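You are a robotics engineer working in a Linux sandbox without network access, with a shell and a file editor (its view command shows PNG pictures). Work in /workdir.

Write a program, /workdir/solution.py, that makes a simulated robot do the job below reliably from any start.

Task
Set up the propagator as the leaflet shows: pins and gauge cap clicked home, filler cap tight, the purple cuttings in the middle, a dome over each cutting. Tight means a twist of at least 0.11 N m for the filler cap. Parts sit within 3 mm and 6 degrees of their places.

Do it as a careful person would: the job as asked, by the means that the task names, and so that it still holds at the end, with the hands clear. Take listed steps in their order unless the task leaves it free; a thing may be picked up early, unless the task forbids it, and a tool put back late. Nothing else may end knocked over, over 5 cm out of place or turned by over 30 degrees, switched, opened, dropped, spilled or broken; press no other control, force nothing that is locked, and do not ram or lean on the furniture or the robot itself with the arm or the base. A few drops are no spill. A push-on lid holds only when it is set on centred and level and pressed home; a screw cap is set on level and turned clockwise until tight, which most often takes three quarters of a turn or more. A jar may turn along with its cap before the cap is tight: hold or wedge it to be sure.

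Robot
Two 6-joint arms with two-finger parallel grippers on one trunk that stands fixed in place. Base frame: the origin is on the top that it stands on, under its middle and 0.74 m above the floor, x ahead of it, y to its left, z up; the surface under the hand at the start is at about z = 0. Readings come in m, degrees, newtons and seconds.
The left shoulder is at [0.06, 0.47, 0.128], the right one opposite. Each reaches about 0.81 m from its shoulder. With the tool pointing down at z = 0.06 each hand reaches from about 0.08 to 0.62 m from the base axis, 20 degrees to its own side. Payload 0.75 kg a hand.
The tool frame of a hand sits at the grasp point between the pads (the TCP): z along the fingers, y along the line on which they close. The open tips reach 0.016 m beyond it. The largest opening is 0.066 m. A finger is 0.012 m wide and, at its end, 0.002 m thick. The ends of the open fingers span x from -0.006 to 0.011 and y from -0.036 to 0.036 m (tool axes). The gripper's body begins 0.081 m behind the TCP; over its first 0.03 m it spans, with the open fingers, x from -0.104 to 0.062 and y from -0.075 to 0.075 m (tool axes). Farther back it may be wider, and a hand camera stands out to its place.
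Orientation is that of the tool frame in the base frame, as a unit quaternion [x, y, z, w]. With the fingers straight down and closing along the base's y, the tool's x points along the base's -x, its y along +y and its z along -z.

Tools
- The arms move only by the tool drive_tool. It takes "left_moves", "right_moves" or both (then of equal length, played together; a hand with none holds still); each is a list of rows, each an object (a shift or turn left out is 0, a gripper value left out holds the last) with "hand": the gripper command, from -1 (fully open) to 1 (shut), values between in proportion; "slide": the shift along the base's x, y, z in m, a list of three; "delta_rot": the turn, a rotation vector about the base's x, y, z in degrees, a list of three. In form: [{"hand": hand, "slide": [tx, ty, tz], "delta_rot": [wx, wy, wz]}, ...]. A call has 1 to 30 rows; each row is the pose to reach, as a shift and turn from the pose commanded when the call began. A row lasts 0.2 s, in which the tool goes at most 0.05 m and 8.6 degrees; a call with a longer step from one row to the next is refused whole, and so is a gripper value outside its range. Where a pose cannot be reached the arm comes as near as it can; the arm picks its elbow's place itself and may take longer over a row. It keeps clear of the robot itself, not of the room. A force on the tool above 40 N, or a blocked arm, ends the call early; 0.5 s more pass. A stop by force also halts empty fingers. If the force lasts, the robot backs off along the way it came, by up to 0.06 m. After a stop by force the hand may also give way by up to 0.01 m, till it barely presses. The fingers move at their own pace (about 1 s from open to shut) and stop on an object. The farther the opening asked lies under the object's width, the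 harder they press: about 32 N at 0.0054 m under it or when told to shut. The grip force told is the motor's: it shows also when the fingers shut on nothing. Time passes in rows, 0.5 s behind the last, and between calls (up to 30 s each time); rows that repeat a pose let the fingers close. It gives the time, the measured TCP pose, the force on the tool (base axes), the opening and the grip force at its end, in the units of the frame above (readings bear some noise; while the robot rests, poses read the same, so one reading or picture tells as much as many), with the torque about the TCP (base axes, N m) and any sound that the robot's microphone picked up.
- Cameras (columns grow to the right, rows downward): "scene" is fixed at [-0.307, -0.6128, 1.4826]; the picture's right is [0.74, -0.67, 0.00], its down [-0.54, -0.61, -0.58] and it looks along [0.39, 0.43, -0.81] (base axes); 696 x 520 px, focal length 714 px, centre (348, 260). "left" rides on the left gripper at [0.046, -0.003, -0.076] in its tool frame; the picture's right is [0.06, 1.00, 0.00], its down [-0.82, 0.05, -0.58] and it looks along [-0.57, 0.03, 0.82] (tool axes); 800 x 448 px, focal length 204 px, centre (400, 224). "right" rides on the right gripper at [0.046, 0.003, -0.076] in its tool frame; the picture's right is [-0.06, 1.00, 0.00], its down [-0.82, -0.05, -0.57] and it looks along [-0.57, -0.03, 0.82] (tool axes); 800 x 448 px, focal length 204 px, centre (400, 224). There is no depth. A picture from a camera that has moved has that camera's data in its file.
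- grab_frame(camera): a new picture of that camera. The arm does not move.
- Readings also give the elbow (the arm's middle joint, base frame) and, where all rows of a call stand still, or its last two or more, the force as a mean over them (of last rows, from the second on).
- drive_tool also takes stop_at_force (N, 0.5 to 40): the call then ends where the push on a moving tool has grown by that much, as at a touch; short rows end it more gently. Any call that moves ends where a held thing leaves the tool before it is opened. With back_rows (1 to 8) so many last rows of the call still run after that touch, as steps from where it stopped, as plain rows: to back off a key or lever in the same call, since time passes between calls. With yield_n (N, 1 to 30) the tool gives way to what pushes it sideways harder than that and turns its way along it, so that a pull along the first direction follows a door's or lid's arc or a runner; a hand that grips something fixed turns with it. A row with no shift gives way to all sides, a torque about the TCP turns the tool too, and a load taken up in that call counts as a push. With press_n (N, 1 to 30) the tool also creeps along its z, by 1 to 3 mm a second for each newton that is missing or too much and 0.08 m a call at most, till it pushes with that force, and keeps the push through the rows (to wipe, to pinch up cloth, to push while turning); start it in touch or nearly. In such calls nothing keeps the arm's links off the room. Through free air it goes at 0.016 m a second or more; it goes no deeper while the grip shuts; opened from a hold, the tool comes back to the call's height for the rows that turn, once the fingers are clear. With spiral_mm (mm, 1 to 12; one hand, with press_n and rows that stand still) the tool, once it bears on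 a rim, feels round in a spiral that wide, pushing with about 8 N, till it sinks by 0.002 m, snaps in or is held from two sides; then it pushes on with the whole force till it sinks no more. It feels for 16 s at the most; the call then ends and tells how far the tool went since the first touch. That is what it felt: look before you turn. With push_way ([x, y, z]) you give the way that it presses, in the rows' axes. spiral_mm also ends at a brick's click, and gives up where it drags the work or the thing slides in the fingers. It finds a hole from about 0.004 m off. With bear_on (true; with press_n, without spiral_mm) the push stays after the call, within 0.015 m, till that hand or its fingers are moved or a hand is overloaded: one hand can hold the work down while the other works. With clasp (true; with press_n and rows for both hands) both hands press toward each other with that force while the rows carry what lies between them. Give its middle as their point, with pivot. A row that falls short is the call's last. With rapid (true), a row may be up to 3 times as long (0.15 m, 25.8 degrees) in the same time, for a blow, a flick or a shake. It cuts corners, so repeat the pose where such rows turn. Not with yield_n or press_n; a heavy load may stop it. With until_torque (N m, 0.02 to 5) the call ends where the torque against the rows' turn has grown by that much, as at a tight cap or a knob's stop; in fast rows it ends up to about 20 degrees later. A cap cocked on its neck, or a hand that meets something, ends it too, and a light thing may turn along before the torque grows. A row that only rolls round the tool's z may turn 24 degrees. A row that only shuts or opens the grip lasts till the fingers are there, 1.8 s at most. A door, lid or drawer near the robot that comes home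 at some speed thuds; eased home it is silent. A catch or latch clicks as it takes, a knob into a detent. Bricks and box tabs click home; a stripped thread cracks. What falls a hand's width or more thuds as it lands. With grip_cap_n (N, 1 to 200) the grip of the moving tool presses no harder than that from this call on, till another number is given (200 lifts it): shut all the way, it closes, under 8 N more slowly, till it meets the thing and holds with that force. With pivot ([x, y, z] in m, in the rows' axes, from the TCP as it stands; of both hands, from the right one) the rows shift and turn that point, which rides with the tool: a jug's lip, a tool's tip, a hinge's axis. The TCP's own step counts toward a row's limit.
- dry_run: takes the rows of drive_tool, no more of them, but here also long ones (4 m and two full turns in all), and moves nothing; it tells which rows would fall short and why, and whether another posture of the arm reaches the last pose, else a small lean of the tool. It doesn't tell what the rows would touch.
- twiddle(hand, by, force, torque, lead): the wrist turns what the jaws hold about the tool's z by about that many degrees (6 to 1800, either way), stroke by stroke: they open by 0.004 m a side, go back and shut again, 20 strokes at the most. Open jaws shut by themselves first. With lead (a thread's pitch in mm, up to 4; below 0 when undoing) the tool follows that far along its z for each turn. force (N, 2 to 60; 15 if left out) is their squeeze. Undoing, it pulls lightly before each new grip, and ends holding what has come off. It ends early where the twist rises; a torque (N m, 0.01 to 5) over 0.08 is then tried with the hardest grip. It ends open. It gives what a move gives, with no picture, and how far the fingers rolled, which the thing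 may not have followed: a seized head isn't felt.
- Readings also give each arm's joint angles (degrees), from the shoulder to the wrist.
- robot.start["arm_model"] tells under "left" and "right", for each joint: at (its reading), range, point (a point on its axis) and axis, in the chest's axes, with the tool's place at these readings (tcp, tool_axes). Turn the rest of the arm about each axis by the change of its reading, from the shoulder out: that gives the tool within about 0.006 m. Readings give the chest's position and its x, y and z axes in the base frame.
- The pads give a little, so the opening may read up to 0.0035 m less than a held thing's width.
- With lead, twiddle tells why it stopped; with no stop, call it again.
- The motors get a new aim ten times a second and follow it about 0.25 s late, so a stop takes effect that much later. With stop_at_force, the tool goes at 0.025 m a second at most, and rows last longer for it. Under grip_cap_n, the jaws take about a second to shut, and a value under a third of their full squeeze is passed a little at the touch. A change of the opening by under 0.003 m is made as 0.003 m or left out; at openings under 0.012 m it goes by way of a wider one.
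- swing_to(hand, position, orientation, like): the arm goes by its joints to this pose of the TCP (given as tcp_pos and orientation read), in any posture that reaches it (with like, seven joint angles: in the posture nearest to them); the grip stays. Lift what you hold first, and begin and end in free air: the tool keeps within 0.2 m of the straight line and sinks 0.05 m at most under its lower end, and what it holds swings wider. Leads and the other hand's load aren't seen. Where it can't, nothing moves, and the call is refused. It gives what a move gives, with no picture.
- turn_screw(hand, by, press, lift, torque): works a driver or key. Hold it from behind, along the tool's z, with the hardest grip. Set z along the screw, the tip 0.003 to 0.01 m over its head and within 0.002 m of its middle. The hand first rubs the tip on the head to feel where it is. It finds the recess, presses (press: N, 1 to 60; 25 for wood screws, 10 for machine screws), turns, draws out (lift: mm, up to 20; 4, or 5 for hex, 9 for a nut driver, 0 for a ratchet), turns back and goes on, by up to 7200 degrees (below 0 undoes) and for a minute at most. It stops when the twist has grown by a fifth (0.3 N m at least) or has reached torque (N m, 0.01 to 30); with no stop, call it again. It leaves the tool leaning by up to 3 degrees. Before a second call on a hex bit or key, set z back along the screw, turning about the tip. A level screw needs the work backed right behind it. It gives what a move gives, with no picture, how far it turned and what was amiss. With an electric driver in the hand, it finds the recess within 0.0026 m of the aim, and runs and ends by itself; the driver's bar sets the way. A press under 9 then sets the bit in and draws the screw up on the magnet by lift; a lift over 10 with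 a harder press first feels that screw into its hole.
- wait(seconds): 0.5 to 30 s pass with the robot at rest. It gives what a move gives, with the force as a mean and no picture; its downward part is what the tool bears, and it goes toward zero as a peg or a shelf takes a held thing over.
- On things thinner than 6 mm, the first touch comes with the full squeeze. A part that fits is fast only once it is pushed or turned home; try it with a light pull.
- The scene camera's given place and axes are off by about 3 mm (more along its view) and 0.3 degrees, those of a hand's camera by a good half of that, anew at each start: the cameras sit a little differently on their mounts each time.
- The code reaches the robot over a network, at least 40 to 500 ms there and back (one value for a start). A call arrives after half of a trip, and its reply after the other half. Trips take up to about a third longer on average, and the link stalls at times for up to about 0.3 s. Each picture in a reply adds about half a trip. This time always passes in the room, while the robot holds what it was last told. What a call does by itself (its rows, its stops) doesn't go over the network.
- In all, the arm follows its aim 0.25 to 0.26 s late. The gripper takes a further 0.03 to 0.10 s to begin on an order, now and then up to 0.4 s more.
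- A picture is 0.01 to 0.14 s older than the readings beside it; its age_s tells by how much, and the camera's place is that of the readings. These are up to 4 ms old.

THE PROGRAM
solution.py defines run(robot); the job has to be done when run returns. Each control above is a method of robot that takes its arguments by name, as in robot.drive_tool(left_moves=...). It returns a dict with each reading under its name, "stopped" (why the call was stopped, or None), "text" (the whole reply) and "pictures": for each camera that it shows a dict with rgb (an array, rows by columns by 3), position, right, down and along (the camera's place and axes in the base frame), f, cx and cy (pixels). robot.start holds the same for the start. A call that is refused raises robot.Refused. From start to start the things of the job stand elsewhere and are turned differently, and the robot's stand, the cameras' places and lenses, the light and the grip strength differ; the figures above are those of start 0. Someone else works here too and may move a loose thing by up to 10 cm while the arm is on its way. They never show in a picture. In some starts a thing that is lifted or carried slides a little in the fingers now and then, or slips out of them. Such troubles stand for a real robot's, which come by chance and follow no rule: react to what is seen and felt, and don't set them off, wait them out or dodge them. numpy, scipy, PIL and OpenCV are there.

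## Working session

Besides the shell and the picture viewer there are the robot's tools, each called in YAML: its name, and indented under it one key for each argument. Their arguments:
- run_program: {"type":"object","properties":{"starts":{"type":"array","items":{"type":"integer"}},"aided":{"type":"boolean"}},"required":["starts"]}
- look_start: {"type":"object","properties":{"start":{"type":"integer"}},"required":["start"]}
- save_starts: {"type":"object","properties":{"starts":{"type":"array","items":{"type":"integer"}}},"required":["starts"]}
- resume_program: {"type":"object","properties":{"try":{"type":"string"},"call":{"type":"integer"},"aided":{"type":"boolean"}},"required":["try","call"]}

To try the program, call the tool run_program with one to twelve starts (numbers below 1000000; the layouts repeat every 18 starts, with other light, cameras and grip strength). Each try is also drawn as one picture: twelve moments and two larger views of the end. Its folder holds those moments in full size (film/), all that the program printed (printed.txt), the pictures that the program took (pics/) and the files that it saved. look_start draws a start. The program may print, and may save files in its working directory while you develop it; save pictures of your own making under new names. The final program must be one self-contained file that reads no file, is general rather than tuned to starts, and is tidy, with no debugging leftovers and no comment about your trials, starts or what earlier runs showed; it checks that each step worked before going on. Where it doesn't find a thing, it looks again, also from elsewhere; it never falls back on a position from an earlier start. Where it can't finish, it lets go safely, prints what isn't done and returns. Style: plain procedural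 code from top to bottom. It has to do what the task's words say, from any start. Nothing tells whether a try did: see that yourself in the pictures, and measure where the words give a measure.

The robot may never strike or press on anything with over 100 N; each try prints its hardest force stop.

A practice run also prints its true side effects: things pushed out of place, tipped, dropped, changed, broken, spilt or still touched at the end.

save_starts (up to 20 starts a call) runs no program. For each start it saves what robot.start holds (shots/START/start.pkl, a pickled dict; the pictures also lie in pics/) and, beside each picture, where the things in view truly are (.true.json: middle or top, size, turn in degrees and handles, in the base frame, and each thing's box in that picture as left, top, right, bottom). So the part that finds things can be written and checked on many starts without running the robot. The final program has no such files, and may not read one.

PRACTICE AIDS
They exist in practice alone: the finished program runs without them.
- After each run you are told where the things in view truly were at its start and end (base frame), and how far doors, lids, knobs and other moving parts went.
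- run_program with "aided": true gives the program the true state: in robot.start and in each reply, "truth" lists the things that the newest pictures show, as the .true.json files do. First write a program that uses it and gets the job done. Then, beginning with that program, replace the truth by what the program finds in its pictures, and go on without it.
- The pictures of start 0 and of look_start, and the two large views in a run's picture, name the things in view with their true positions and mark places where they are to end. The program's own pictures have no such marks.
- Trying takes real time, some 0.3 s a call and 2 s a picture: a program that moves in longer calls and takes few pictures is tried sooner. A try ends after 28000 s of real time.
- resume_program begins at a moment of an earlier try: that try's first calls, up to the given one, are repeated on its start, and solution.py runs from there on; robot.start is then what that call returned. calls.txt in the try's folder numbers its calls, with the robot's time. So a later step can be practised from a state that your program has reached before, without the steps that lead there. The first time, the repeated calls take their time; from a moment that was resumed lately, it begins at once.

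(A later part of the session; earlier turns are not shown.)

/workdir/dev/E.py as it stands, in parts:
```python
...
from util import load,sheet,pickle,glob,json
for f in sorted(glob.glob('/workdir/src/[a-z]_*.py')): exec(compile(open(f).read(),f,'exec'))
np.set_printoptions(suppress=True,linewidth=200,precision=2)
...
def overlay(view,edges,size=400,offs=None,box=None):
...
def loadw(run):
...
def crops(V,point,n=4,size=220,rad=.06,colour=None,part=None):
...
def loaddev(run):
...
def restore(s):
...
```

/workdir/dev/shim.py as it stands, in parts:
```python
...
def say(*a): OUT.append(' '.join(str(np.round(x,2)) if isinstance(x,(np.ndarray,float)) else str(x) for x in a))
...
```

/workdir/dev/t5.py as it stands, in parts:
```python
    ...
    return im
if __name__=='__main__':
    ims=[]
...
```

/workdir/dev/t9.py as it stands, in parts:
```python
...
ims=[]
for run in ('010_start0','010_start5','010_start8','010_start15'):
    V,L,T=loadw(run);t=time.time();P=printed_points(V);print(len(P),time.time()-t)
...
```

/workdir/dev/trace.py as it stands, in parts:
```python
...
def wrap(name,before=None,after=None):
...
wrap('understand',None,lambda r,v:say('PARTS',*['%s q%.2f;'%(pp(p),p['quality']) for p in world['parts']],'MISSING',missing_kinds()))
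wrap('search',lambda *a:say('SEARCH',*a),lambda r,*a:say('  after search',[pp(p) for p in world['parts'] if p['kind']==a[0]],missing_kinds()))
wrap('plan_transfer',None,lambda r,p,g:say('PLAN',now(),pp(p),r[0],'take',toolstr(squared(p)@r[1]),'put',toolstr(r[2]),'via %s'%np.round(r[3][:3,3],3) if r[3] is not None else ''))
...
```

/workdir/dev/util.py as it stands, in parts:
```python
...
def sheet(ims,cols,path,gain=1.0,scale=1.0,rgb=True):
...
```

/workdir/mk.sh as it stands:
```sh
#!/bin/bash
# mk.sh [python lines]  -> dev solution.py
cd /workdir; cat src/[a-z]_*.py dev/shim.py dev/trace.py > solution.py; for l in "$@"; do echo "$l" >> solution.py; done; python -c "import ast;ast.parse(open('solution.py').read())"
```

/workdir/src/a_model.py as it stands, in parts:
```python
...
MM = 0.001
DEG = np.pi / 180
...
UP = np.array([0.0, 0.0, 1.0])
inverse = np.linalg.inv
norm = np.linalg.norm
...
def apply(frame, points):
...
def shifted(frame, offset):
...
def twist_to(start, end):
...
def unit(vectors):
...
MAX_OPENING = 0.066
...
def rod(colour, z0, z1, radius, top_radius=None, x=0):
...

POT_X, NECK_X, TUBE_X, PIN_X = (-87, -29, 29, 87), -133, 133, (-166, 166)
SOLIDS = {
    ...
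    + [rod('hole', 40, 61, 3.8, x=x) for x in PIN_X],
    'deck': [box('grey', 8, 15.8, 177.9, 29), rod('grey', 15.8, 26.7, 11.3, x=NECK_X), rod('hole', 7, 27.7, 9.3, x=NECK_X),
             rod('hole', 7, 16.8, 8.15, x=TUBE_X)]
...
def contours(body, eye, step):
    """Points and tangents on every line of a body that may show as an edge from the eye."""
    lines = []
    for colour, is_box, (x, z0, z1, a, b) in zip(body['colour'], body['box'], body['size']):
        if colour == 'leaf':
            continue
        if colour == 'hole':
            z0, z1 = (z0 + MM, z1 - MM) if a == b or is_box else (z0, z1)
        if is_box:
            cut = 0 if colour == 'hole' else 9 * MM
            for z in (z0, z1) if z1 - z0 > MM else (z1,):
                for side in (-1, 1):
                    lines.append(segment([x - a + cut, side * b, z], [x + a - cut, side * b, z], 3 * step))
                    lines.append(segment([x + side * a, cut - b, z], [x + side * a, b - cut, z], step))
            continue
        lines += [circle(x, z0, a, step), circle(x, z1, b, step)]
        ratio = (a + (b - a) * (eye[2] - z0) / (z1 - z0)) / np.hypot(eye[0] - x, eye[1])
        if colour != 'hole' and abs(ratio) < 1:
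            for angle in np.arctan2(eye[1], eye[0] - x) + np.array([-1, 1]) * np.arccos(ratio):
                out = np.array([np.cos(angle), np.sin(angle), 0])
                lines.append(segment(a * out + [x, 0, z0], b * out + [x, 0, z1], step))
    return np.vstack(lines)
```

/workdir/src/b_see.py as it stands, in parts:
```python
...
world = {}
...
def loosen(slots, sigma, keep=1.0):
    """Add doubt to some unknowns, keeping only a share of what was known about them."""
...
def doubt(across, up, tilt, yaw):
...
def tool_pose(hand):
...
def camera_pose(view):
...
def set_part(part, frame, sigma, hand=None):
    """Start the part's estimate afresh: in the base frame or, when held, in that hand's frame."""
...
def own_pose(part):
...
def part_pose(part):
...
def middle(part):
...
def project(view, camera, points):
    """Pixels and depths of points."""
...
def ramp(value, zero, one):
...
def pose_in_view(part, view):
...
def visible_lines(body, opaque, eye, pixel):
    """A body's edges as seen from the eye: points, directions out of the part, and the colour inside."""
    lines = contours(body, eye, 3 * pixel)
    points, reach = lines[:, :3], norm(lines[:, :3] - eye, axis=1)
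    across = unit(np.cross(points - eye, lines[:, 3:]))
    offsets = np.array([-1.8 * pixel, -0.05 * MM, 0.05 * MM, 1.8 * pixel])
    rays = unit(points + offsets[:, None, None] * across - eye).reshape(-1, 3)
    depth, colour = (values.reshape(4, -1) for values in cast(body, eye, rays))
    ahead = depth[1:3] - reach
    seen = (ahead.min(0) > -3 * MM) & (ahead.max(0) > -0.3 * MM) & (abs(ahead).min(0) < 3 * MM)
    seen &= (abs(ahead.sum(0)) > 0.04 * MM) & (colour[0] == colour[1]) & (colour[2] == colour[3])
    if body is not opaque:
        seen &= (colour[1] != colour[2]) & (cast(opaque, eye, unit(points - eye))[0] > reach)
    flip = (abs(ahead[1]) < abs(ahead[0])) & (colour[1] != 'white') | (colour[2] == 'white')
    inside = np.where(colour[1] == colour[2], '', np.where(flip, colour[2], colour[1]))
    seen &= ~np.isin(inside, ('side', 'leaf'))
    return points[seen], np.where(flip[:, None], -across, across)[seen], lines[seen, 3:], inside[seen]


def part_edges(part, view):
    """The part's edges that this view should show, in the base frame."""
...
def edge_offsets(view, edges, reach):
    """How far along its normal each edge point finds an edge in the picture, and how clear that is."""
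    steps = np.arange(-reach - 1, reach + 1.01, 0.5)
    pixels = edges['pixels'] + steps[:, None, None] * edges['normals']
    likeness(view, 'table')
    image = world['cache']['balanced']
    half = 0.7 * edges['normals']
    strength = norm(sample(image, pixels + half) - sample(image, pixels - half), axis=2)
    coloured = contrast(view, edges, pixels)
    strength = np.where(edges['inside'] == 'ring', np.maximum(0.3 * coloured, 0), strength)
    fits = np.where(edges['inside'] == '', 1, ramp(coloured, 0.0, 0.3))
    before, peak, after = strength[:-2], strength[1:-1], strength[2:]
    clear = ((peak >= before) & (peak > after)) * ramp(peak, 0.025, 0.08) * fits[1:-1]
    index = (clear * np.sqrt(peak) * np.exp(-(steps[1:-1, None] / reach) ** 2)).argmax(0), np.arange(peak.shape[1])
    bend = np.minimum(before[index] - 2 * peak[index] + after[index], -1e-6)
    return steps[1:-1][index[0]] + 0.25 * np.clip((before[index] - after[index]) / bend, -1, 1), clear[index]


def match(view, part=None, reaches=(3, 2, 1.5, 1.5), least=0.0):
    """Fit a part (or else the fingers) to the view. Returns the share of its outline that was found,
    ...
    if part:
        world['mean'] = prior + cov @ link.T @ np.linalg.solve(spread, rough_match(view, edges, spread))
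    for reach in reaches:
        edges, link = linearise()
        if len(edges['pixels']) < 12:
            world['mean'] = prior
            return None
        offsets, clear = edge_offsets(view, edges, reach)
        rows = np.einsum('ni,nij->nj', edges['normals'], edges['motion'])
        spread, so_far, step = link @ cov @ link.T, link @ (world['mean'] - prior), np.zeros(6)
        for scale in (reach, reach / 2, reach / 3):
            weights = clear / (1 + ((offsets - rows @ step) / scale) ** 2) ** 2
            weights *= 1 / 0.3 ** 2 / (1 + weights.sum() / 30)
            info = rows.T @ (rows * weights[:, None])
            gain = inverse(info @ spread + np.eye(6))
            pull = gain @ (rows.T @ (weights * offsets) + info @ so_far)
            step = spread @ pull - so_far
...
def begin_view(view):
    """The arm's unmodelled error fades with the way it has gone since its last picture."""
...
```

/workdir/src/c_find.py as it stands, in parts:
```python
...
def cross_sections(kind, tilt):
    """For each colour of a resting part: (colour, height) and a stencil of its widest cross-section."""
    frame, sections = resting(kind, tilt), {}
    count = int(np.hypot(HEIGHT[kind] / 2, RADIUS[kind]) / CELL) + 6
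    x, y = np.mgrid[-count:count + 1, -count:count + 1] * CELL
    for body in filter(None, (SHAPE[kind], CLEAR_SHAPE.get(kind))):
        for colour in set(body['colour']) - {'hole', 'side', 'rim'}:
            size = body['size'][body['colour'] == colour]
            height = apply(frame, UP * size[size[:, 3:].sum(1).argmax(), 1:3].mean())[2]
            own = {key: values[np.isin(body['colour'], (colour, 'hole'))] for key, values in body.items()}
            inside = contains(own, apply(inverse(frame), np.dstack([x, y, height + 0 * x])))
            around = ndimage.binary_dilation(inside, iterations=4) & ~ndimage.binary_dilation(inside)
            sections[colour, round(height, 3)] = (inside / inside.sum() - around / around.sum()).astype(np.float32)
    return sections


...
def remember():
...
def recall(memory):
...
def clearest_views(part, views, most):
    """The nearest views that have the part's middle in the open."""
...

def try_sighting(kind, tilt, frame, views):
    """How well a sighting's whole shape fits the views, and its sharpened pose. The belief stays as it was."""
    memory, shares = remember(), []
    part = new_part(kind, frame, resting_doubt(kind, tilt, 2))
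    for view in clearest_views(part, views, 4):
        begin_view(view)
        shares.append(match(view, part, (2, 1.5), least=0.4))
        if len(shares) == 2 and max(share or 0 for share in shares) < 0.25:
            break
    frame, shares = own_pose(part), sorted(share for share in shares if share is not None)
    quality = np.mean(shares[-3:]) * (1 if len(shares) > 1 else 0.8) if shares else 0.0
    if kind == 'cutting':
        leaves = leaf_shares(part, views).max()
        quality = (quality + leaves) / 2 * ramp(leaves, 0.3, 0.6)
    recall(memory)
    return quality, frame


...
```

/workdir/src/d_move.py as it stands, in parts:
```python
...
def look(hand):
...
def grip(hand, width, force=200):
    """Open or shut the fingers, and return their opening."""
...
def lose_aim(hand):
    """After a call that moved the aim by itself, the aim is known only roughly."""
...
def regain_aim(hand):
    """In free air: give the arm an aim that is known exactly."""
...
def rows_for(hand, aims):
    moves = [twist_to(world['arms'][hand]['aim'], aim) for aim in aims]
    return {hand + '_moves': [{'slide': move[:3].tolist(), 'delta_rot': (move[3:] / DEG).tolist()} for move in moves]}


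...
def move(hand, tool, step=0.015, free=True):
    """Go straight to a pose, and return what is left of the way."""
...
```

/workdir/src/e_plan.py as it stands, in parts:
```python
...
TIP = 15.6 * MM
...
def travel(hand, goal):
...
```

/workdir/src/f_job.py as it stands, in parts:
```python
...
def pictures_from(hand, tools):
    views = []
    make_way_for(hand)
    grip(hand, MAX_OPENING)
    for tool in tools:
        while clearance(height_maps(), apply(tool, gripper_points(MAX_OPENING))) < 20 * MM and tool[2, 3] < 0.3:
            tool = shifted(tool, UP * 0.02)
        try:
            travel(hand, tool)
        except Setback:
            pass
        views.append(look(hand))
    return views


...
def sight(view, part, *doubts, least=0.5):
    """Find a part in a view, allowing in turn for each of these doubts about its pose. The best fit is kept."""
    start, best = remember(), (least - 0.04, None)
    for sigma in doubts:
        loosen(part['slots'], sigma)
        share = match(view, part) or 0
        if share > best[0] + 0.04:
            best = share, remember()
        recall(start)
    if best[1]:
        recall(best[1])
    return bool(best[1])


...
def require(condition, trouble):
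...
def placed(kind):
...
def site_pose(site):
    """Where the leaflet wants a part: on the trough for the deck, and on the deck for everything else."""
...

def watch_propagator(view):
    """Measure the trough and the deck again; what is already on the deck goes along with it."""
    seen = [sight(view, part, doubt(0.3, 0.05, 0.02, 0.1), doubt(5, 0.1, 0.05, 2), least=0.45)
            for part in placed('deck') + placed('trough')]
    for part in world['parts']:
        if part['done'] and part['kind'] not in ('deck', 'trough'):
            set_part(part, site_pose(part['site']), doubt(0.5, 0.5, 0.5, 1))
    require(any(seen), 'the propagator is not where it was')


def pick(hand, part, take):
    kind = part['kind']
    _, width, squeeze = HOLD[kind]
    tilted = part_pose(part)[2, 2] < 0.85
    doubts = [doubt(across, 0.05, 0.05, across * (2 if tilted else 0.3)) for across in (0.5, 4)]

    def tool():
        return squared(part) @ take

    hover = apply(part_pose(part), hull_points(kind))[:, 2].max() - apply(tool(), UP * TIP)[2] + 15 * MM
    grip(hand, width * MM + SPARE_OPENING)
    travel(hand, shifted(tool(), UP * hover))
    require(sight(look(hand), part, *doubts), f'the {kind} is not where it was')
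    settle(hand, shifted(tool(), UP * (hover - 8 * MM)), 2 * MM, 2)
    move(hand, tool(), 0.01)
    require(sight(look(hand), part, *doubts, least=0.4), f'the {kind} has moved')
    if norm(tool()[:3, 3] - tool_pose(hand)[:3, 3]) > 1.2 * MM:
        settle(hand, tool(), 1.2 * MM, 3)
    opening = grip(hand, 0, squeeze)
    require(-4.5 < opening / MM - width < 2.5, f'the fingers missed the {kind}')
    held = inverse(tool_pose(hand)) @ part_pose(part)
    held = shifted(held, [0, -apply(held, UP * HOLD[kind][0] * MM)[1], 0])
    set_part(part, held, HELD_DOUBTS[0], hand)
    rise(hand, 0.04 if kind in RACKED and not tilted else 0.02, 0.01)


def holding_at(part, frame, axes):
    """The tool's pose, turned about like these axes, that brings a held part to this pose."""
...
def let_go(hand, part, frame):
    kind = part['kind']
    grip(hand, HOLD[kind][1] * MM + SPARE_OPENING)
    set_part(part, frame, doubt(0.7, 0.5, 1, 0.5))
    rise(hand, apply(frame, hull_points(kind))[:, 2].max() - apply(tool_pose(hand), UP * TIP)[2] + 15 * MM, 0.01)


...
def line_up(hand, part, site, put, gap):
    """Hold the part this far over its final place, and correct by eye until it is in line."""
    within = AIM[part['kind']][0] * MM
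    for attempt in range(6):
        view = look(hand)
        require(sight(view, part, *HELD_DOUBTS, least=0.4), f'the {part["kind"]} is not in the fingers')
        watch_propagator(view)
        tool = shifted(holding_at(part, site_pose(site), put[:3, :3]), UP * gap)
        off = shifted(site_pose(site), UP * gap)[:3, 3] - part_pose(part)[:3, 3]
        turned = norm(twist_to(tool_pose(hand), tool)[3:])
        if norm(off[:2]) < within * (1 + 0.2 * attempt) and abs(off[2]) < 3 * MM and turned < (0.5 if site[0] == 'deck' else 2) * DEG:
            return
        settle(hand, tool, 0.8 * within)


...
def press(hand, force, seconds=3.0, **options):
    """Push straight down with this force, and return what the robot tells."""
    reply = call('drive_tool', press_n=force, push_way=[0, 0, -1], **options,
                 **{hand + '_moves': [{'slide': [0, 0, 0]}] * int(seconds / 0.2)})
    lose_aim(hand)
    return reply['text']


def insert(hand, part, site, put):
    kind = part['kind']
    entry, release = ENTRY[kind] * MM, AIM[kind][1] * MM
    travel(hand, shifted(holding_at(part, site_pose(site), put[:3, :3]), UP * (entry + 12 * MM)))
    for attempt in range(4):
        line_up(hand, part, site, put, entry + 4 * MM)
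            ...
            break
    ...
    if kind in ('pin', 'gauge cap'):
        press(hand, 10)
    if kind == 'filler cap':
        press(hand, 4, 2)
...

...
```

View /workdir/v/a.png

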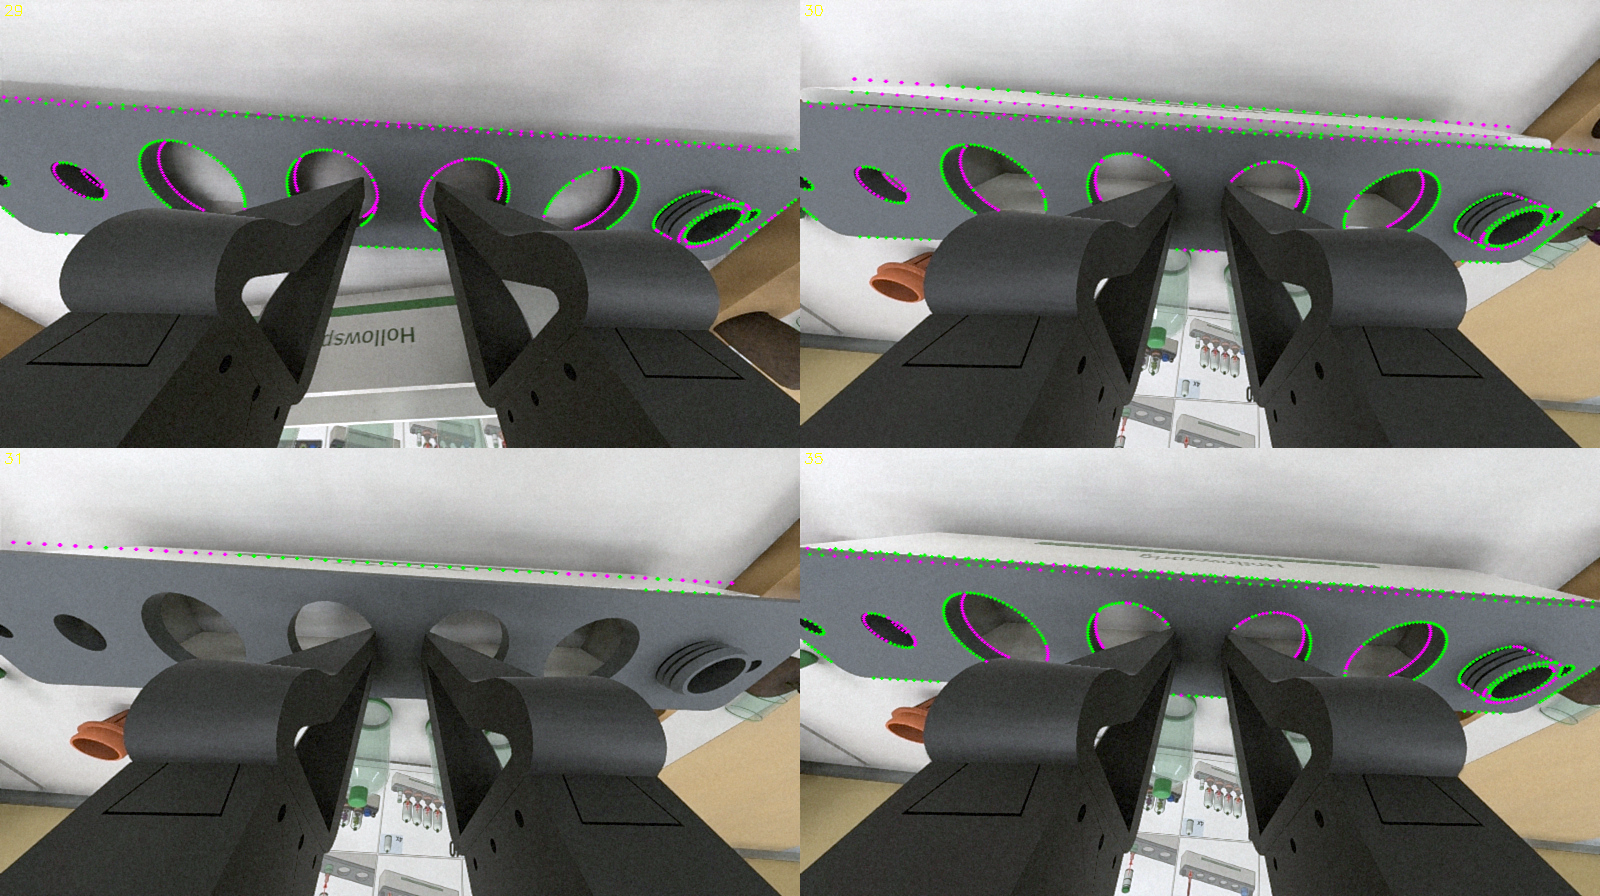

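```bash
cd /workdir/dev; export OPENBLAS_NUM_THREADS=1; python - <<'E'
from E import *
D=loaddev('012');ims=[]
for n,c in ((29,(110,140)),(29,(700,190)),(28,(400,170)),(28,(650,190)),(35,(100,160)),(35,(400,160))):
    v,s,_=D['views'][n];restore(s);p=[p for p in world['parts'] if p['kind']=='deck'][0]
    ims.append(overlay(v,part_edges(p,v),520,box=(np.array(c),90)))
sheet(ims,3,'../v/a.png')
E
```

```text
(no output)
```

View /workdir/v/a.png

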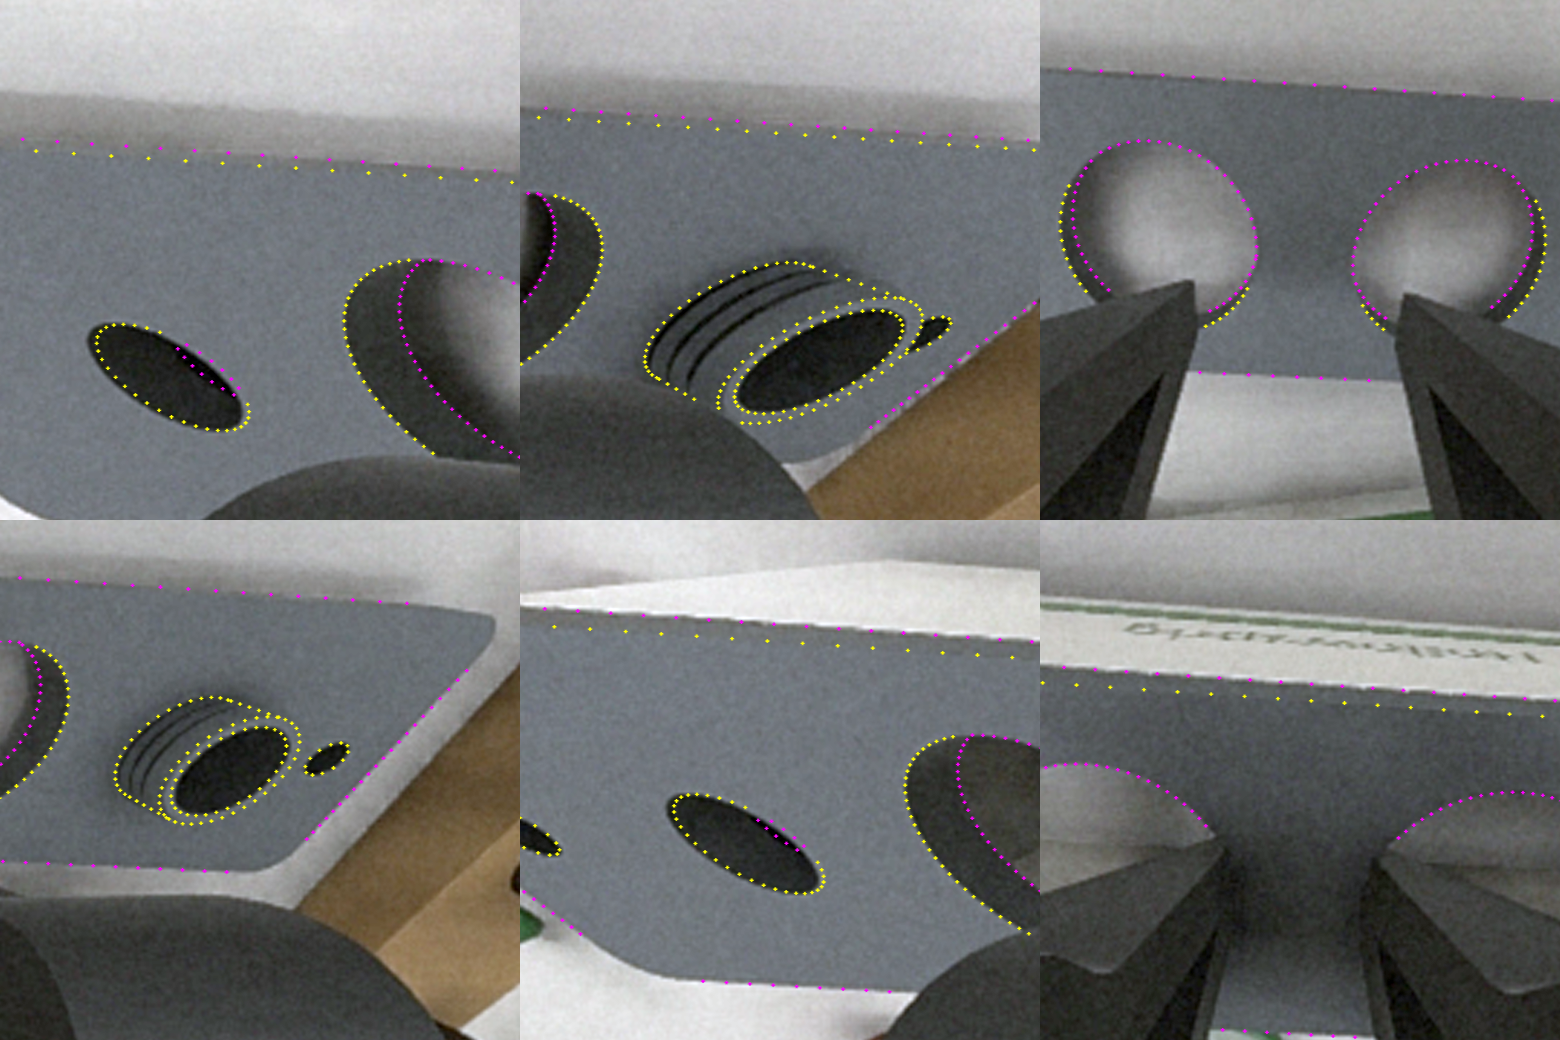

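```bash
cd /workdir; export OPENBLAS_NUM_THREADS=1
python - <<'E'
p='src/b_see.py';s=open(p).read()
s=s.replace("""    fits = np.where(edges['inside'] == '', 1, ramp(coloured, 0.0, 0.3))
""","""    fits = np.maximum(ramp(coloured, 0.0, 0.3), (edges['inside'] == '') + 0.7 * (edges['inside'] == 'grey'))
""")
open(p,'w').write(s)
E
cd dev; cat > feat.py <<'E'
from E import *
def collect(V,kind):
    p=[p for p in world['parts'] if p['kind']==kind][0];R=[]
    for v in V:
        if norm(camera_pose(v)[:3,3]-middle(p))>.34: continue
        m=remember();begin_view(v);loosen(p['slots'],doubt(.5,.1,.05,.2));s=match(v,p)
        if s and s>.5:
            e=part_edges(p,v);off,c=edge_offsets(v,e,2.5);F=own_pose(p);P=apply(inverse(F),e['points'])
            n=np.einsum('ni,nij->nj',e['normals'],e['motion']);R.append((P,n[:,:3]@F[:3,:3],n,off,c))
        recall(m)
    return R
def fit(R,feats):
    A=[];b=[];w=[]
    for k,(P,g,n,off,c) in enumerate(R):
        cols=[]
        for x,r,z in feats:
            d=P[:,:2]-[x*MM,0];on=(abs(norm(d,axis=1)-r*MM)<.1*MM)&(abs(P[:,2]-z*MM)<.3*MM)
            cols+=[on*g[:,0],on*g[:,1],on*(unit(d)*g[:,:2]).sum(1)]
        own=np.zeros((len(P),6*len(R)));own[:,6*k:6*k+6]=n
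        A.append(np.c_[np.array(cols).T,own]);b.append(off);w.append(c)
    A=np.vstack(A);b=np.concatenate(b);w0=np.concatenate(w);w=w0
    pr=np.r_[np.full(3*len(feats),1/.003),np.tile([1/.001,1/.001,1/.0003,1/.002,1/.002,1/.005],len(R))]
    for i in range(5):
        x=np.linalg.solve(A.T@(A*w[:,None])/.09/10+np.diag(pr**2),A.T@(w*b)/.09/10);w=w0/(1+((A@x-b)/.7)**2)**2
    for k,f in enumerate(feats): print(f,x[3*k:3*k+3]*1e3)
if __name__=='__main__':
  for run in ('012','010_start5','010_start8'):
    if run=='012':
        D=loaddev(run);restore(list(D['cps'].values())[0]);V=[v for v,s,n in D['views'][:30]]
    else: V,L,T=loadw(run)
    R=collect(V,'deck');print(run,len(R))
    fit(R,[(TUBE_X,8.15,15.8),(NECK_X,9.3,26.7),(NECK_X,11.3,26.7),(-166,3.65,15.8),(166,3.65,15.8),(-87,19.25,15.8),(87,19.25,15.8)])
E
python feat.py
```

```text
012 10
(133, 8.15, 15.8) [1.03 0.02 0.03]
(-133, 9.3, 26.7) [-0.47 -0.2  -0.08]
(-133, 11.3, 26.7) [ 0.57 -0.69 -1.06]
(-166, 3.65, 15.8) [-0.01 -0.04 -0.01]
(166, 3.65, 15.8) [-0.06  0.04 -0.02]
(-87, 19.25, 15.8) [0.08 0.01 0.03]
(87, 19.25, 15.8) [-0.07 -0.02  0.04]
010_start5 5
(133, 8.15, 15.8) [ 0.98 -0.04  0.02]
(-133, 9.3, 26.7) [-0.83  0.11 -0.27]
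(-133, 11.3, 26.7) [ 0.76  0.03 -0.95]
(-166, 3.65, 15.8) [-0.2   0.14 -0.25]
(166, 3.65, 15.8) [ 0.09 -0.04 -0.14]
(-87, 19.25, 15.8) [0.12 0.07 0.04]
(87, 19.25, 15.8) [ 0.04 -0.16 -0.06]
010_start8 6
(133, 8.15, 15.8) [ 1.    0.03 -0.06]
(-133, 9.3, 26.7) [-1.12 -0.09 -0.21]
(-133, 11.3, 26.7) [-1.32 -0.16 -2.45]
(-166, 3.65, 15.8) [-0.2   0.03 -0.  ]
(166, 3.65, 15.8) [ 0.11  0.08 -0.17]
(-87, 19.25, 15.8) [-0.12  0.06 -0.01]
(87, 19.25, 15.8) [-0.05 -0.01  0.02]
```

```bash
cd /workdir; export OPENBLAS_NUM_THREADS=1
sed -i 's/(-87, -29, 29, 87), -133, 133, /(-87, -29, 29, 87), -134, 134, /' src/a_model.py; cd dev; python feat.py | grep -v "166\|87"
python - <<'E'
from E import *
D=loaddev('012');ims=[]
for n in (28,30,9,22):
    v,s,_=D['views'][n];restore(s or list(D['cps'].values())[0]);p=[p for p in world['parts'] if p['kind']=='deck'][0]
    u=project(v,camera_pose(v),apply(pose_in_view(p,v),[[-.134,0,.02]]))[0][0]
    if n>25: ims.append(overlay(v,part_edges(p,v),500,box=(u,55)))
restore(list(D['cps'].values())[0]);p=[p for p in world['parts'] if p['kind']=='deck'][0]
ims+=crops([v for v,s,n in D['views'][:28]],apply(part_pose(p),[-.134,0,.02]),1,500,.025,part=p)
sheet(ims,3,'../v/a.png')
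E
```

```text
012 10
(134, 8.15, 15.8) [ 0.03 -0.01  0.07]
(-134, 9.3, 26.7) [ 0.43 -0.17 -0.06]
(-134, 11.3, 26.7) [ 1.41 -0.58 -0.95]
010_start5 5
(134, 8.15, 15.8) [ 0.03 -0.09  0.02]
(-134, 9.3, 26.7) [ 0.04  0.14 -0.24]
(-134, 11.3, 26.7) [ 1.63 -0.01 -0.97]
010_start8 6
(134, 8.15, 15.8) [ 0.07  0.05 -0.01]
(-134, 9.3, 26.7) [-0.14 -0.03 -0.2 ]
(-134, 11.3, 26.7) [-0.44 -0.33 -2.29]
```

View /workdir/v/a.png

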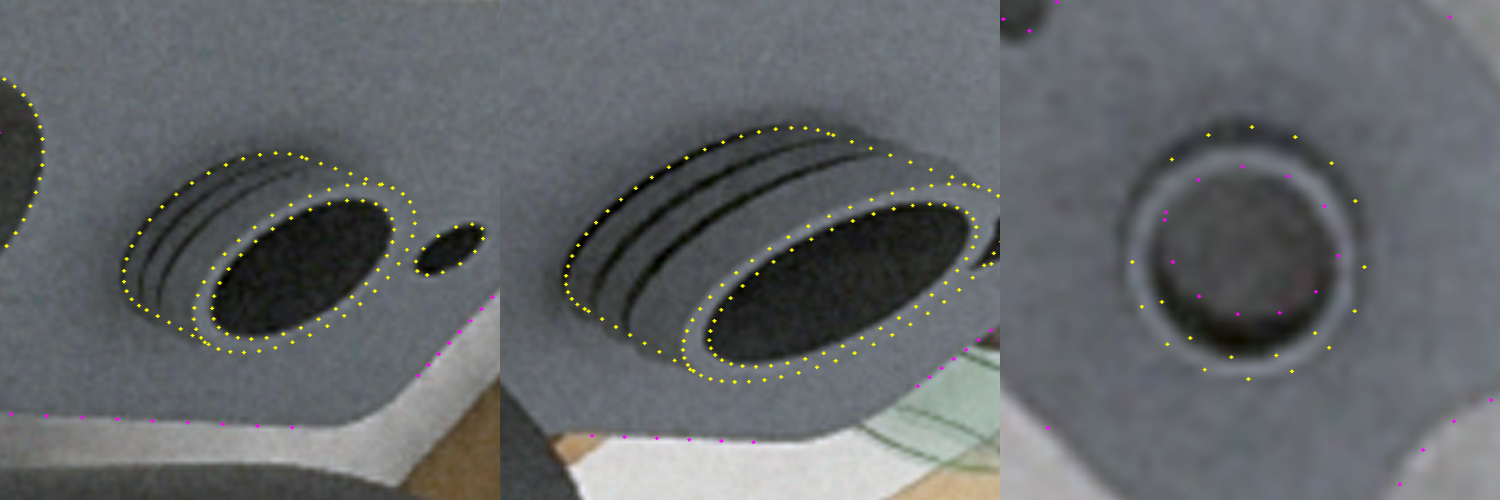

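```bash
cd /workdir; cat > dev/sub.py <<'E'
def sub(f,a,b,n=1):
    p='/workdir/src/'+f+'.py' if '/' not in f else f
    import glob
    if '/' not in f: p=glob.glob('/workdir/src/%s*.py'%f)[0]
    s=open(p).read();assert s.count(a)>=1,(f,a)
    assert n!=1 or s.count(a)==1,('many',f,a)
    open(p,'w').write(s.replace(a,b))
def between(f,a,b,new):
    import glob
    p=glob.glob('/workdir/src/%s*.py'%f)[0];s=open(p).read();i=s.index(a);j=s.index(b,i) if b else len(s);open(p,'w').write(s[:i]+new+s[j:])
E
cd dev; python - <<'E'
from sub import *
sub('a',"rod('grey', 15.8, 26.7, 11.3, x=NECK_X), rod('hole', 7, 27.7, 9.3, x=NECK_X),","rod('thread', 15.8, 26.7, 12, x=NECK_X), rod('hole', 7, 27.7, 9.15, x=NECK_X),")
sub('a',"        if colour == 'leaf':\n","        if colour in ('leaf', 'thread'):\n")
sub('b',"np.isin(inside, ('side', 'leaf'))","np.isin(inside, ('side', 'leaf', 'thread'))")
sub('b',"    inside = np.where(colour[1] == colour[2], '',","    inside = np.where((colour[1] == colour[2]) | (colour[1:3] == 'thread').any(0), '',")
sub('c',"{'hole', 'side', 'rim'}","{'hole', 'side', 'rim', 'thread'}")
sub('c',"        quality = (quality + leaves) / 2 * ramp(leaves, 0.3, 0.6)\n","""        quality = (0.35 * quality + 0.65 * leaves) * ramp(leaves, 0.3, 0.6)
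    if kind == 'deck':
        quality = (quality + end_share(part, views)) / 2
""")
sub('c',"def try_sighting(","""def end_share(deck, views):
    \"\"\"How well the filler neck and the tube's hole fit, which alone tell the deck's ends apart.\"\"\"
    found = [[0.0]]
    for view in clearest_views(deck, views, 6):
        edges = part_edges(deck, view)
        if len(edges['points']):
            offsets, clear = edge_offsets(view, edges, 1.5)
            local = apply(inverse(own_pose(deck)), edges['points'])
            found.append((clear * (abs(offsets) < 1))[np.hypot(abs(local[:, 0]) - TUBE_X * MM, local[:, 1]) < 0.012])
    return np.concatenate(found).mean()


def try_sighting(""")
between('f','def watch_propagator','def pick(','''def watch_deck(view):
    """Measure the deck on the trough again; the trough and what is already on the deck go along with it."""
    for deck in placed('deck'):
        require(sight(view, deck, doubt(0.3, 0.05, 0.02, 0.1), doubt(5, 0.1, 0.05, 2), least=0.45), 'the deck has moved')
        set_part(placed('trough')[0], shifted(part_pose(deck), -UP * deck['site'][2] * MM), doubt(0.5, 0.1, 0.1, 0.2))
        for part in world['parts']:
            if part['done'] and part['kind'] not in ('deck', 'trough'):
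                set_part(part, site_pose(part['site']), doubt(0.5, 0.5, 0.5, 1))


''')
sub('f','watch_propagator(view)','watch_deck(view)',2)
sub('f',"""    travel(hand, shifted(holding_at(part, site_pose(site), put[:3, :3]), UP * (entry + 12 * MM)))
""","""    if kind == 'deck':
        travel(hand, shifted(put, UP * 0.08 - put[:3, 0] * 0.035))
        require(sight(look(hand), placed('trough')[0], doubt(0.3, 0.05, 0.02, 0.1), doubt(5, 0.1, 0.05, 2), least=0.7),
                'the trough has moved')
    travel(hand, shifted(holding_at(part, site_pose(site), put[:3, :3]), UP * (entry + 12 * MM)))
""")
sub('/workdir/dev/trace.py',"wrap('search'","wrap('end_share',None,lambda r,*a:say('end_share',r))\nwrap('search'")
E
cd ..; ./mk.sh 'STOP=7'
```

```text
(no output)
```

run_program:
  starts: [0]

```text
start 0: the program ran to its end; ended at 343 s after 192 calls; force stops 0; side effects: none; picture: runs/013_start0/film.png
truly, at the start (base frame, m): propagator trough middle [0.347, 0.169, 0.03], turned -81.0 degrees; propagator deck middle [0.232, 0.192, 0.013], turned -93.0 degrees; wick pot middle [0.104, -0.061, 0.02], turned 175.0 degrees; green cutting middle [0.261, 0.43, 0.055], turned 91.0 degrees; plant dome middle [0.473, 0.252, 0.046], turned 100.0 degrees; wick pot middle [0.529, -0.087, 0.02], turned -14.0 degrees; purple cutting middle [0.093, 0.285, 0.05], turned 18.0 degrees; plant dome middle [0.473, 0.324, 0.046], turned 101.0 degrees; wick pot middle [0.389, -0.066, 0.02], turned 69.0 degrees; purple cutting middle [0.327, 0.431, 0.055], turned -109.0 degrees; plant dome middle [0.468, 0.164, 0.046], turned 0.0 degrees; wick pot middle [0.502, -0.012, 0.02], turned 94.0 degrees; green cutting middle [0.491, 0.393, 0.05],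 turned -45.0 degrees; plant dome middle [0.457, 0.074, 0.046], turned -59.0 degrees; gauge tube middle [0.483, -0.184, 0.036], turned 71.0 degrees; gauge float middle [0.403, -0.132, 0.048], turned 90.0 degrees
truly, at the end (base frame, m): propagator trough middle [0.338, 0.169, 0.03], turned -78.0 degrees; propagator deck middle [0.343, 0.169, 0.07], turned -79.0 degrees; wick pot middle [0.104, -0.061, 0.02], turned 175.0 degrees; green cutting middle [0.261, 0.43, 0.055], turned 91.0 degrees; plant dome middle [0.473, 0.252, 0.046], turned 100.0 degrees; wick pot middle [0.529, -0.087, 0.02], turned -14.0 degrees; purple cutting middle [0.093, 0.285, 0.05], turned 18.0 degrees; plant dome middle [0.473, 0.324, 0.046], turned 101.0 degrees; wick pot middle [0.389, -0.066, 0.02], turned 69.0 degrees; purple cutting middle [0.327, 0.431, 0.055], turned -109.0 degrees; plant dome middle [0.468, 0.164, 0.046], turned 0.0 degrees; wick pot middle [0.502, -0.012, 0.02], turned 94.0 degrees; green cutting middle [0.491, 0.393, 0.05], turned -45.0 degrees; plant dome middle [0.457, 0.074, 0.046], turned -59.0 degrees; gauge tube middle [0.483, -0.184, 0.036], turned 71.0 degrees; gauge float middle [0.403, -0.132, 0.048], turned 90.0 degrees
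the pin is not in its place
t in its place')
    ~~~~~~~^^^^^^^^^^^^^^^^^^^^^^^^^^^^^^^^^^^^^^^^^^^^^^^^^^^^
  File "solution.py", line 1340, in require
    raise Setback(trouble)
<run_path>.Setback: the pin is not in its place
```

```bash
cd /workdir; cat runs/013_start0/out.txt | cut -c1-400 | grep -v PARTS | head -120
```

```text
end_share 0.15
end_share 0.86
cpu understand 50.99
CHECKPOINT ('deck', 0, 52) 90
== INSTALL ('deck', 0, 52)
PLAN 92 deck@[232 191  13] left take yaw-3 tilt0 put yaw8 tilt0 
  v28 see deck [0.73, 0.73]  [0.3 0.5 0. ] [ 0.  -0.   0.1]
  v29 see deck [0.64, 0.64]  [0.1 0.3 0. ] [ 0. -0.  0.]
  shut 18.7 32.0
  v31 held deck [0.77, 0.78]  [-0.8  0.1 -0.1] [ 0.1 -0.1 -0.1]
  v32 held deck [0.72, 0.71]  [-0.2  0.   0.1] [-0.  0. -0.]
  lined 112 [-0.16 -0.34 12.04]
  lower 0.5 above 1.11 off [ 0.13 -0.02  1.62]
  v33 held deck [0.7, 0.7]  [-0.  -0.3 -0.2] [0. 0. 0.]
  v34 see deck [0.77, 0.76, 0.77]  [-0.3 -0.1  0.1] [ 0.  -0.1  0. ]
  MISFIT 119 deck [0.34 0.1  0.08]
CHECKPOINT ('pin', -166, -6.2) 119
== INSTALL ('pin', -166, -6.2)
   [121 dry_run] right hand would fall short: row 9, 10, 11, 12, 13, 14, 15, 16, 17, 18 (row 9: joint 6 at its end (1 is at the shoulder); short by 0.018 m and 75.0 degrees; another posture of the arm reaches the last pose)
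PLAN 123 pin@[166 -69   8] ax[-1.   -0.06 -0.02] left take yaw3 tilt1 put yaw-120 tilt0 via [ 0.185 -0.05   0.008]
  v35 see pin [0.95, 0.97]  [ 0.4  0.3 -0. ] [-0.   0.1  0.1]
  v36 see pin [0.68, 0.68]  [-0.   0.2 -0. ] [-0.   0.1  0.1]
  shut 15.3 31.8
  v37 held pin [0.89, 0.89]  [-0.5 -0.1  0.6] [0.  0.3 0. ]
   [144 dry_run] left hand would fall short: row 18, 19, 20, 21, 22, 23, 24, 25, 26, 27 (row 18: joint 6 at its end (1 is at the shoulder); short by 0.012 m and 91.0 degrees; another posture of the arm reaches the last pose)
   [146 dry_run] left hand would fall short: row 17, 18, 19, 20, 21, 22, 23, 24, 25, 26, 27 (row 17: joint 6 at its end (1 is at the shoulder); short by 0.014 m and 94.0 degrees; another posture of the arm reaches the last pose)
PLAN 148 pin@[194 -34   8] ax[0.5  0.87 0.  ] left take yaw-120 tilt48 put yaw-80 tilt41 
  v38 see pin [0.93, 0.93]  [-0.3  1.5 -0.4] [-0.   0.   0.1]
  v39 see pin [0.77, 0.77]  [ 0.2 -0.1 -0.1] [-0.1  0.   0.2]
  shut 15.3 32.1
  v40 held pin [0.6, 0.58]  [ 0.7  0.  -0.6] [-0.2  0.6 -0.2]
  v41 held pin [0.56, 0.55]  [ 0.   0.1 -0.1] [0.3 0.4 0.3]
  lined 170 [-0.59 -0.09 25.88]
  lower 6.0 above 2.94 off [-0.71  0.17  8.94]
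  v42 held pin [0.5, 0.51]  [ 0.2 -0.1 -0. ] [-0.4 -0.  -0.3]
  pressed (10,) [-0.09  0.04 -0.86]
  v43 see pin [0.38, 0.41, 0.32] FAIL [0. 0. 0.] [0. 0. 0.]
  MISFIT 178 pin None
  shut 14.9 32.4
  pressed (28, 5) [ 1.93 -1.11 -7.93]
  v44 see deck [0.31, 0.55]  [-1.4  0.8 -0. ] [0.  0.  0.9]
  v44 see pin [0.19, 0.24, 0.27] FAIL [0. 0. 0.] [0. 0. 0.]
  MISFIT 192 pin None
Traceback (most recent call last):
  File "solution.py", line 1655, in run
    assemble()
    ~~~~~~~~^^
  File "solution.py", line 1560, in assemble
    install(site)
    ~~~~~~~^^^^^^
  File "solution.py", line 1618, in g
    r=f(*a,**k)
  File "solution.py", line 1525, in install
    require(off is not None, f'the {kind} is not in its place')
    ~~~~~~~^^^^^^^^^^^^^^^^^^^^^^^^^^^^^^^^^^^^^^^^^^^^^^^^^^^^
  File "solution.py", line 1340, in require
    raise Setback(trouble)
<run_path>.Setback: the pin is not in its place

CHECKPOINT end 192
cpu 58.11
```

```bash
cd /workdir/dev; export OPENBLAS_NUM_THREADS=1; python show.py 013 4 400 38:pin:90:30 39:pin:90 40:pin,deck:90 41:pin,deck:90 42:pin,deck:90 43:pin,deck:110:20 44:pin,deck:150:20 44:pin,deck
```

```text
(no output)
```

View /workdir/v/a.png

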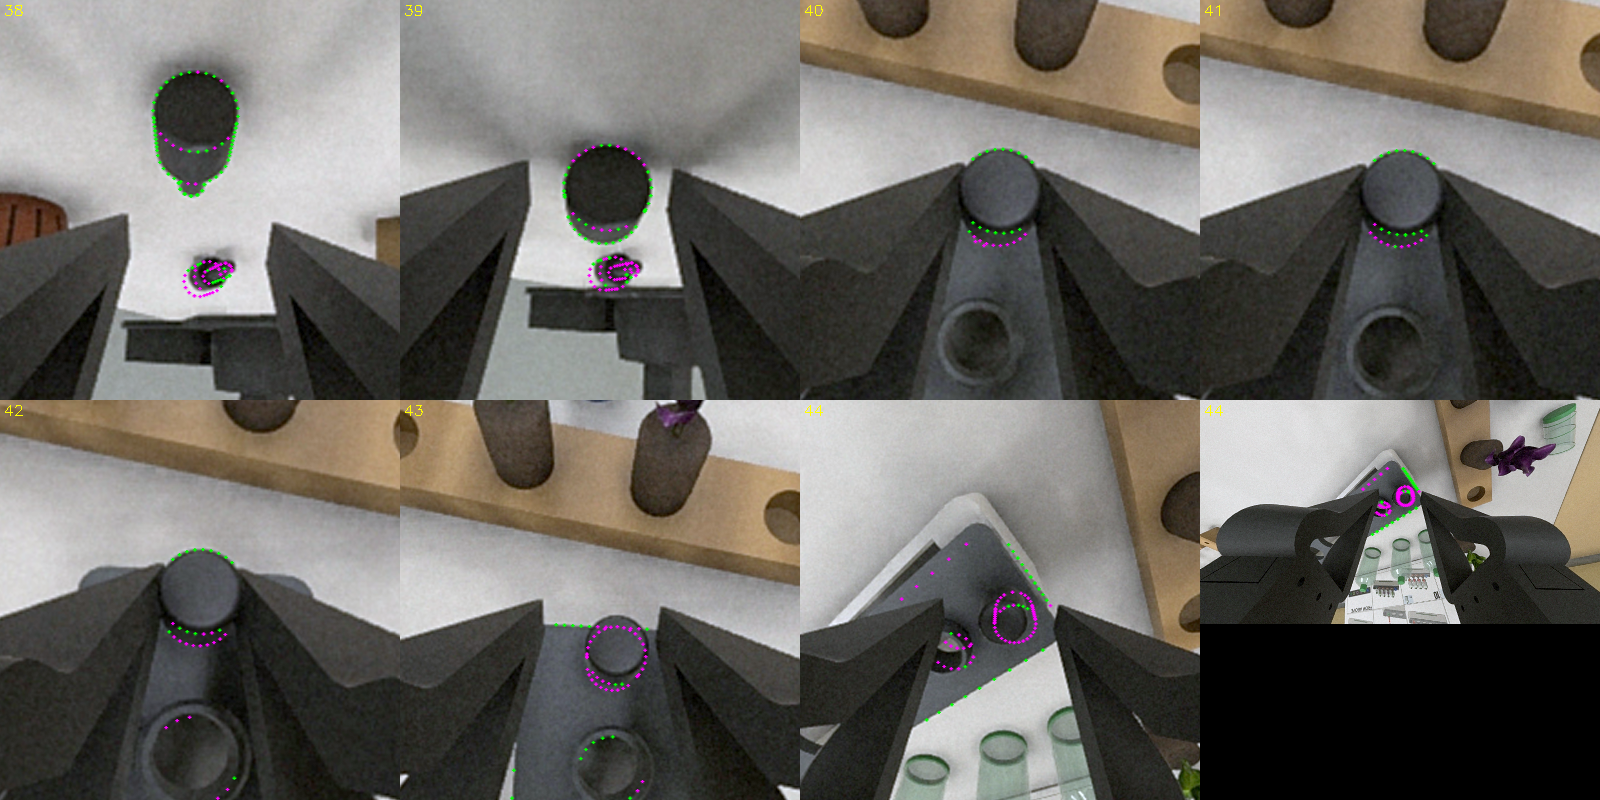

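```bash
cd /workdir/dev; python - <<'E'
from sub import *
sub('d',"""    moves = [twist_to(world['arms'][hand]['aim'], aim) for aim in aims]
    return {hand + '_moves': [{'slide': move[:3].tolist(), 'delta_rot': (move[3:] / DEG).tolist()} for move in moves]}
""","""    rows, last = [], np.zeros(3)
    for aim in aims:
        slide, rotation = np.split(twist_to(world['arms'][hand]['aim'], aim), 2)
        last = min(rotation, rotation - 2 * np.pi * unit(rotation), key=lambda vector: norm(vector - last))
        rows.append({'slide': slide.tolist(), 'delta_rot': (last / DEG).tolist()})
    return {hand + '_moves': rows}
""")
sub('b',"0.7 * (edges['inside'] == 'grey')","0.7 * np.isin(edges['inside'], ('grey', 'black'))")
sub('f',"""    lose_aim(hand)
    return reply['text']""","""    lose_aim(hand)
    if not options:
        regain_aim(hand)
    return reply['text']""")
sub('f',"""    start, best = remember(), (least - 0.04, None)
    for sigma in doubts:
        loosen(part['slots'], sigma)
        share = match(view, part) or 0
        if share > best[0] + 0.04:
            best = share, remember()
""","""    start, best = remember(), (least, None)
    for k, sigma in enumerate(doubts):
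        loosen(part['slots'], sigma)
        merit = (match(view, part) or 0) - 0.06 * k
        if merit > best[0]:
            best = merit, remember()
""")
sub('f',"        press(hand, 10)\n","        press(hand, 25, 4)\n")
sub('f',"""lead=3)
        lose_aim(hand)""","""lead=3)
        lose_aim(hand)
        regain_aim(hand)""")
sub('f',"- apply(tool_pose(hand), UP * TIP)[2] + 15 * MM, 0.01)","- apply(tool_pose(hand), UP * TIP)[2] + 30 * MM, 0.01)")
sub('f',"""    view = look(hand)
    watch_deck(view)
    if not sight""","""    grip(hand, MAX_OPENING)
    view = look(hand)
    watch_deck(view)
    if not sight""")
E
cd ..; ./mk.sh 'STOP=7' "RESUME=('013',119)"
```

```text
(no output)
```

resume_program:
  try: "013_start0"
  call: 119

```text
start 0: the program ran to its end; ended at 314 s after 48 calls; force stops 0; side effects: planter pin is still touched; picture: runs/014_start0/film.png
truly, at the start (base frame, m): propagator trough middle [0.347, 0.169, 0.03], turned -81.0 degrees; propagator deck middle [0.232, 0.192, 0.013], turned -93.0 degrees; wick pot middle [0.104, -0.061, 0.02], turned 175.0 degrees; green cutting middle [0.261, 0.43, 0.055], turned 91.0 degrees; plant dome middle [0.473, 0.252, 0.046], turned 100.0 degrees; wick pot middle [0.529, -0.087, 0.02], turned -14.0 degrees; purple cutting middle [0.093, 0.285, 0.05], turned 18.0 degrees; plant dome middle [0.473, 0.324, 0.046], turned 101.0 degrees; wick pot middle [0.389, -0.066, 0.02], turned 69.0 degrees; purple cutting middle [0.327, 0.431, 0.055], turned -109.0 degrees; plant dome middle [0.468, 0.164, 0.046], turned 0.0 degrees; wick pot middle [0.502, -0.012, 0.02], turned 94.0 degrees; green cutting middle [0.491, 0.393, 0.05], turned -45.0 degrees; plant dome middle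 [0.457, 0.074, 0.046], turned -59.0 degrees; gauge tube middle [0.483, -0.184, 0.036], turned 71.0 degrees; gauge float middle [0.403, -0.132, 0.048], turned 90.0 degrees
truly, at the end (base frame, m): propagator trough middle [0.347, 0.169, 0.03], turned -81.0 degrees; propagator deck middle [0.347, 0.169, 0.065], turned -81.0 degrees; wick pot middle [0.104, -0.061, 0.02], turned 175.0 degrees; green cutting middle [0.261, 0.43, 0.055], turned 91.0 degrees; plant dome middle [0.473, 0.252, 0.046], turned 100.0 degrees; wick pot middle [0.529, -0.087, 0.02], turned -14.0 degrees; purple cutting middle [0.093, 0.285, 0.05], turned 18.0 degrees; plant dome middle [0.473, 0.324, 0.046], turned 101.0 degrees; wick pot middle [0.389, -0.066, 0.02], turned 69.0 degrees; purple cutting middle [0.327, 0.431, 0.055], turned -109.0 degrees; plant dome middle [0.468, 0.164, 0.046], turned 0.0 degrees; wick pot middle [0.502, -0.012, 0.02], turned 94.0 degrees; green cutting middle [0.491, 0.393, 0.05], turned -45.0 degrees; plant dome middle [0.457, 0.074, 0.046], turned -59.0 degrees; gauge tube middle [0.483, -0.184, 0.036], turned 71.0 degrees; gauge float middle [0.403, -0.132, 0.048], turned 90.0 degrees
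the pin is not in the fingers
^^^^^^^^^^^^^^^^^^^^^^^^^^^^^^^^^^^^^^^^^^^^^^^^^^^^^^^^^^^^^^^^^^^^^^^^^^^^^^
  File "solution.py", line 1344, in require
    raise Setback(trouble)
<run_path>.Setback: the pin is not in the fingers
```

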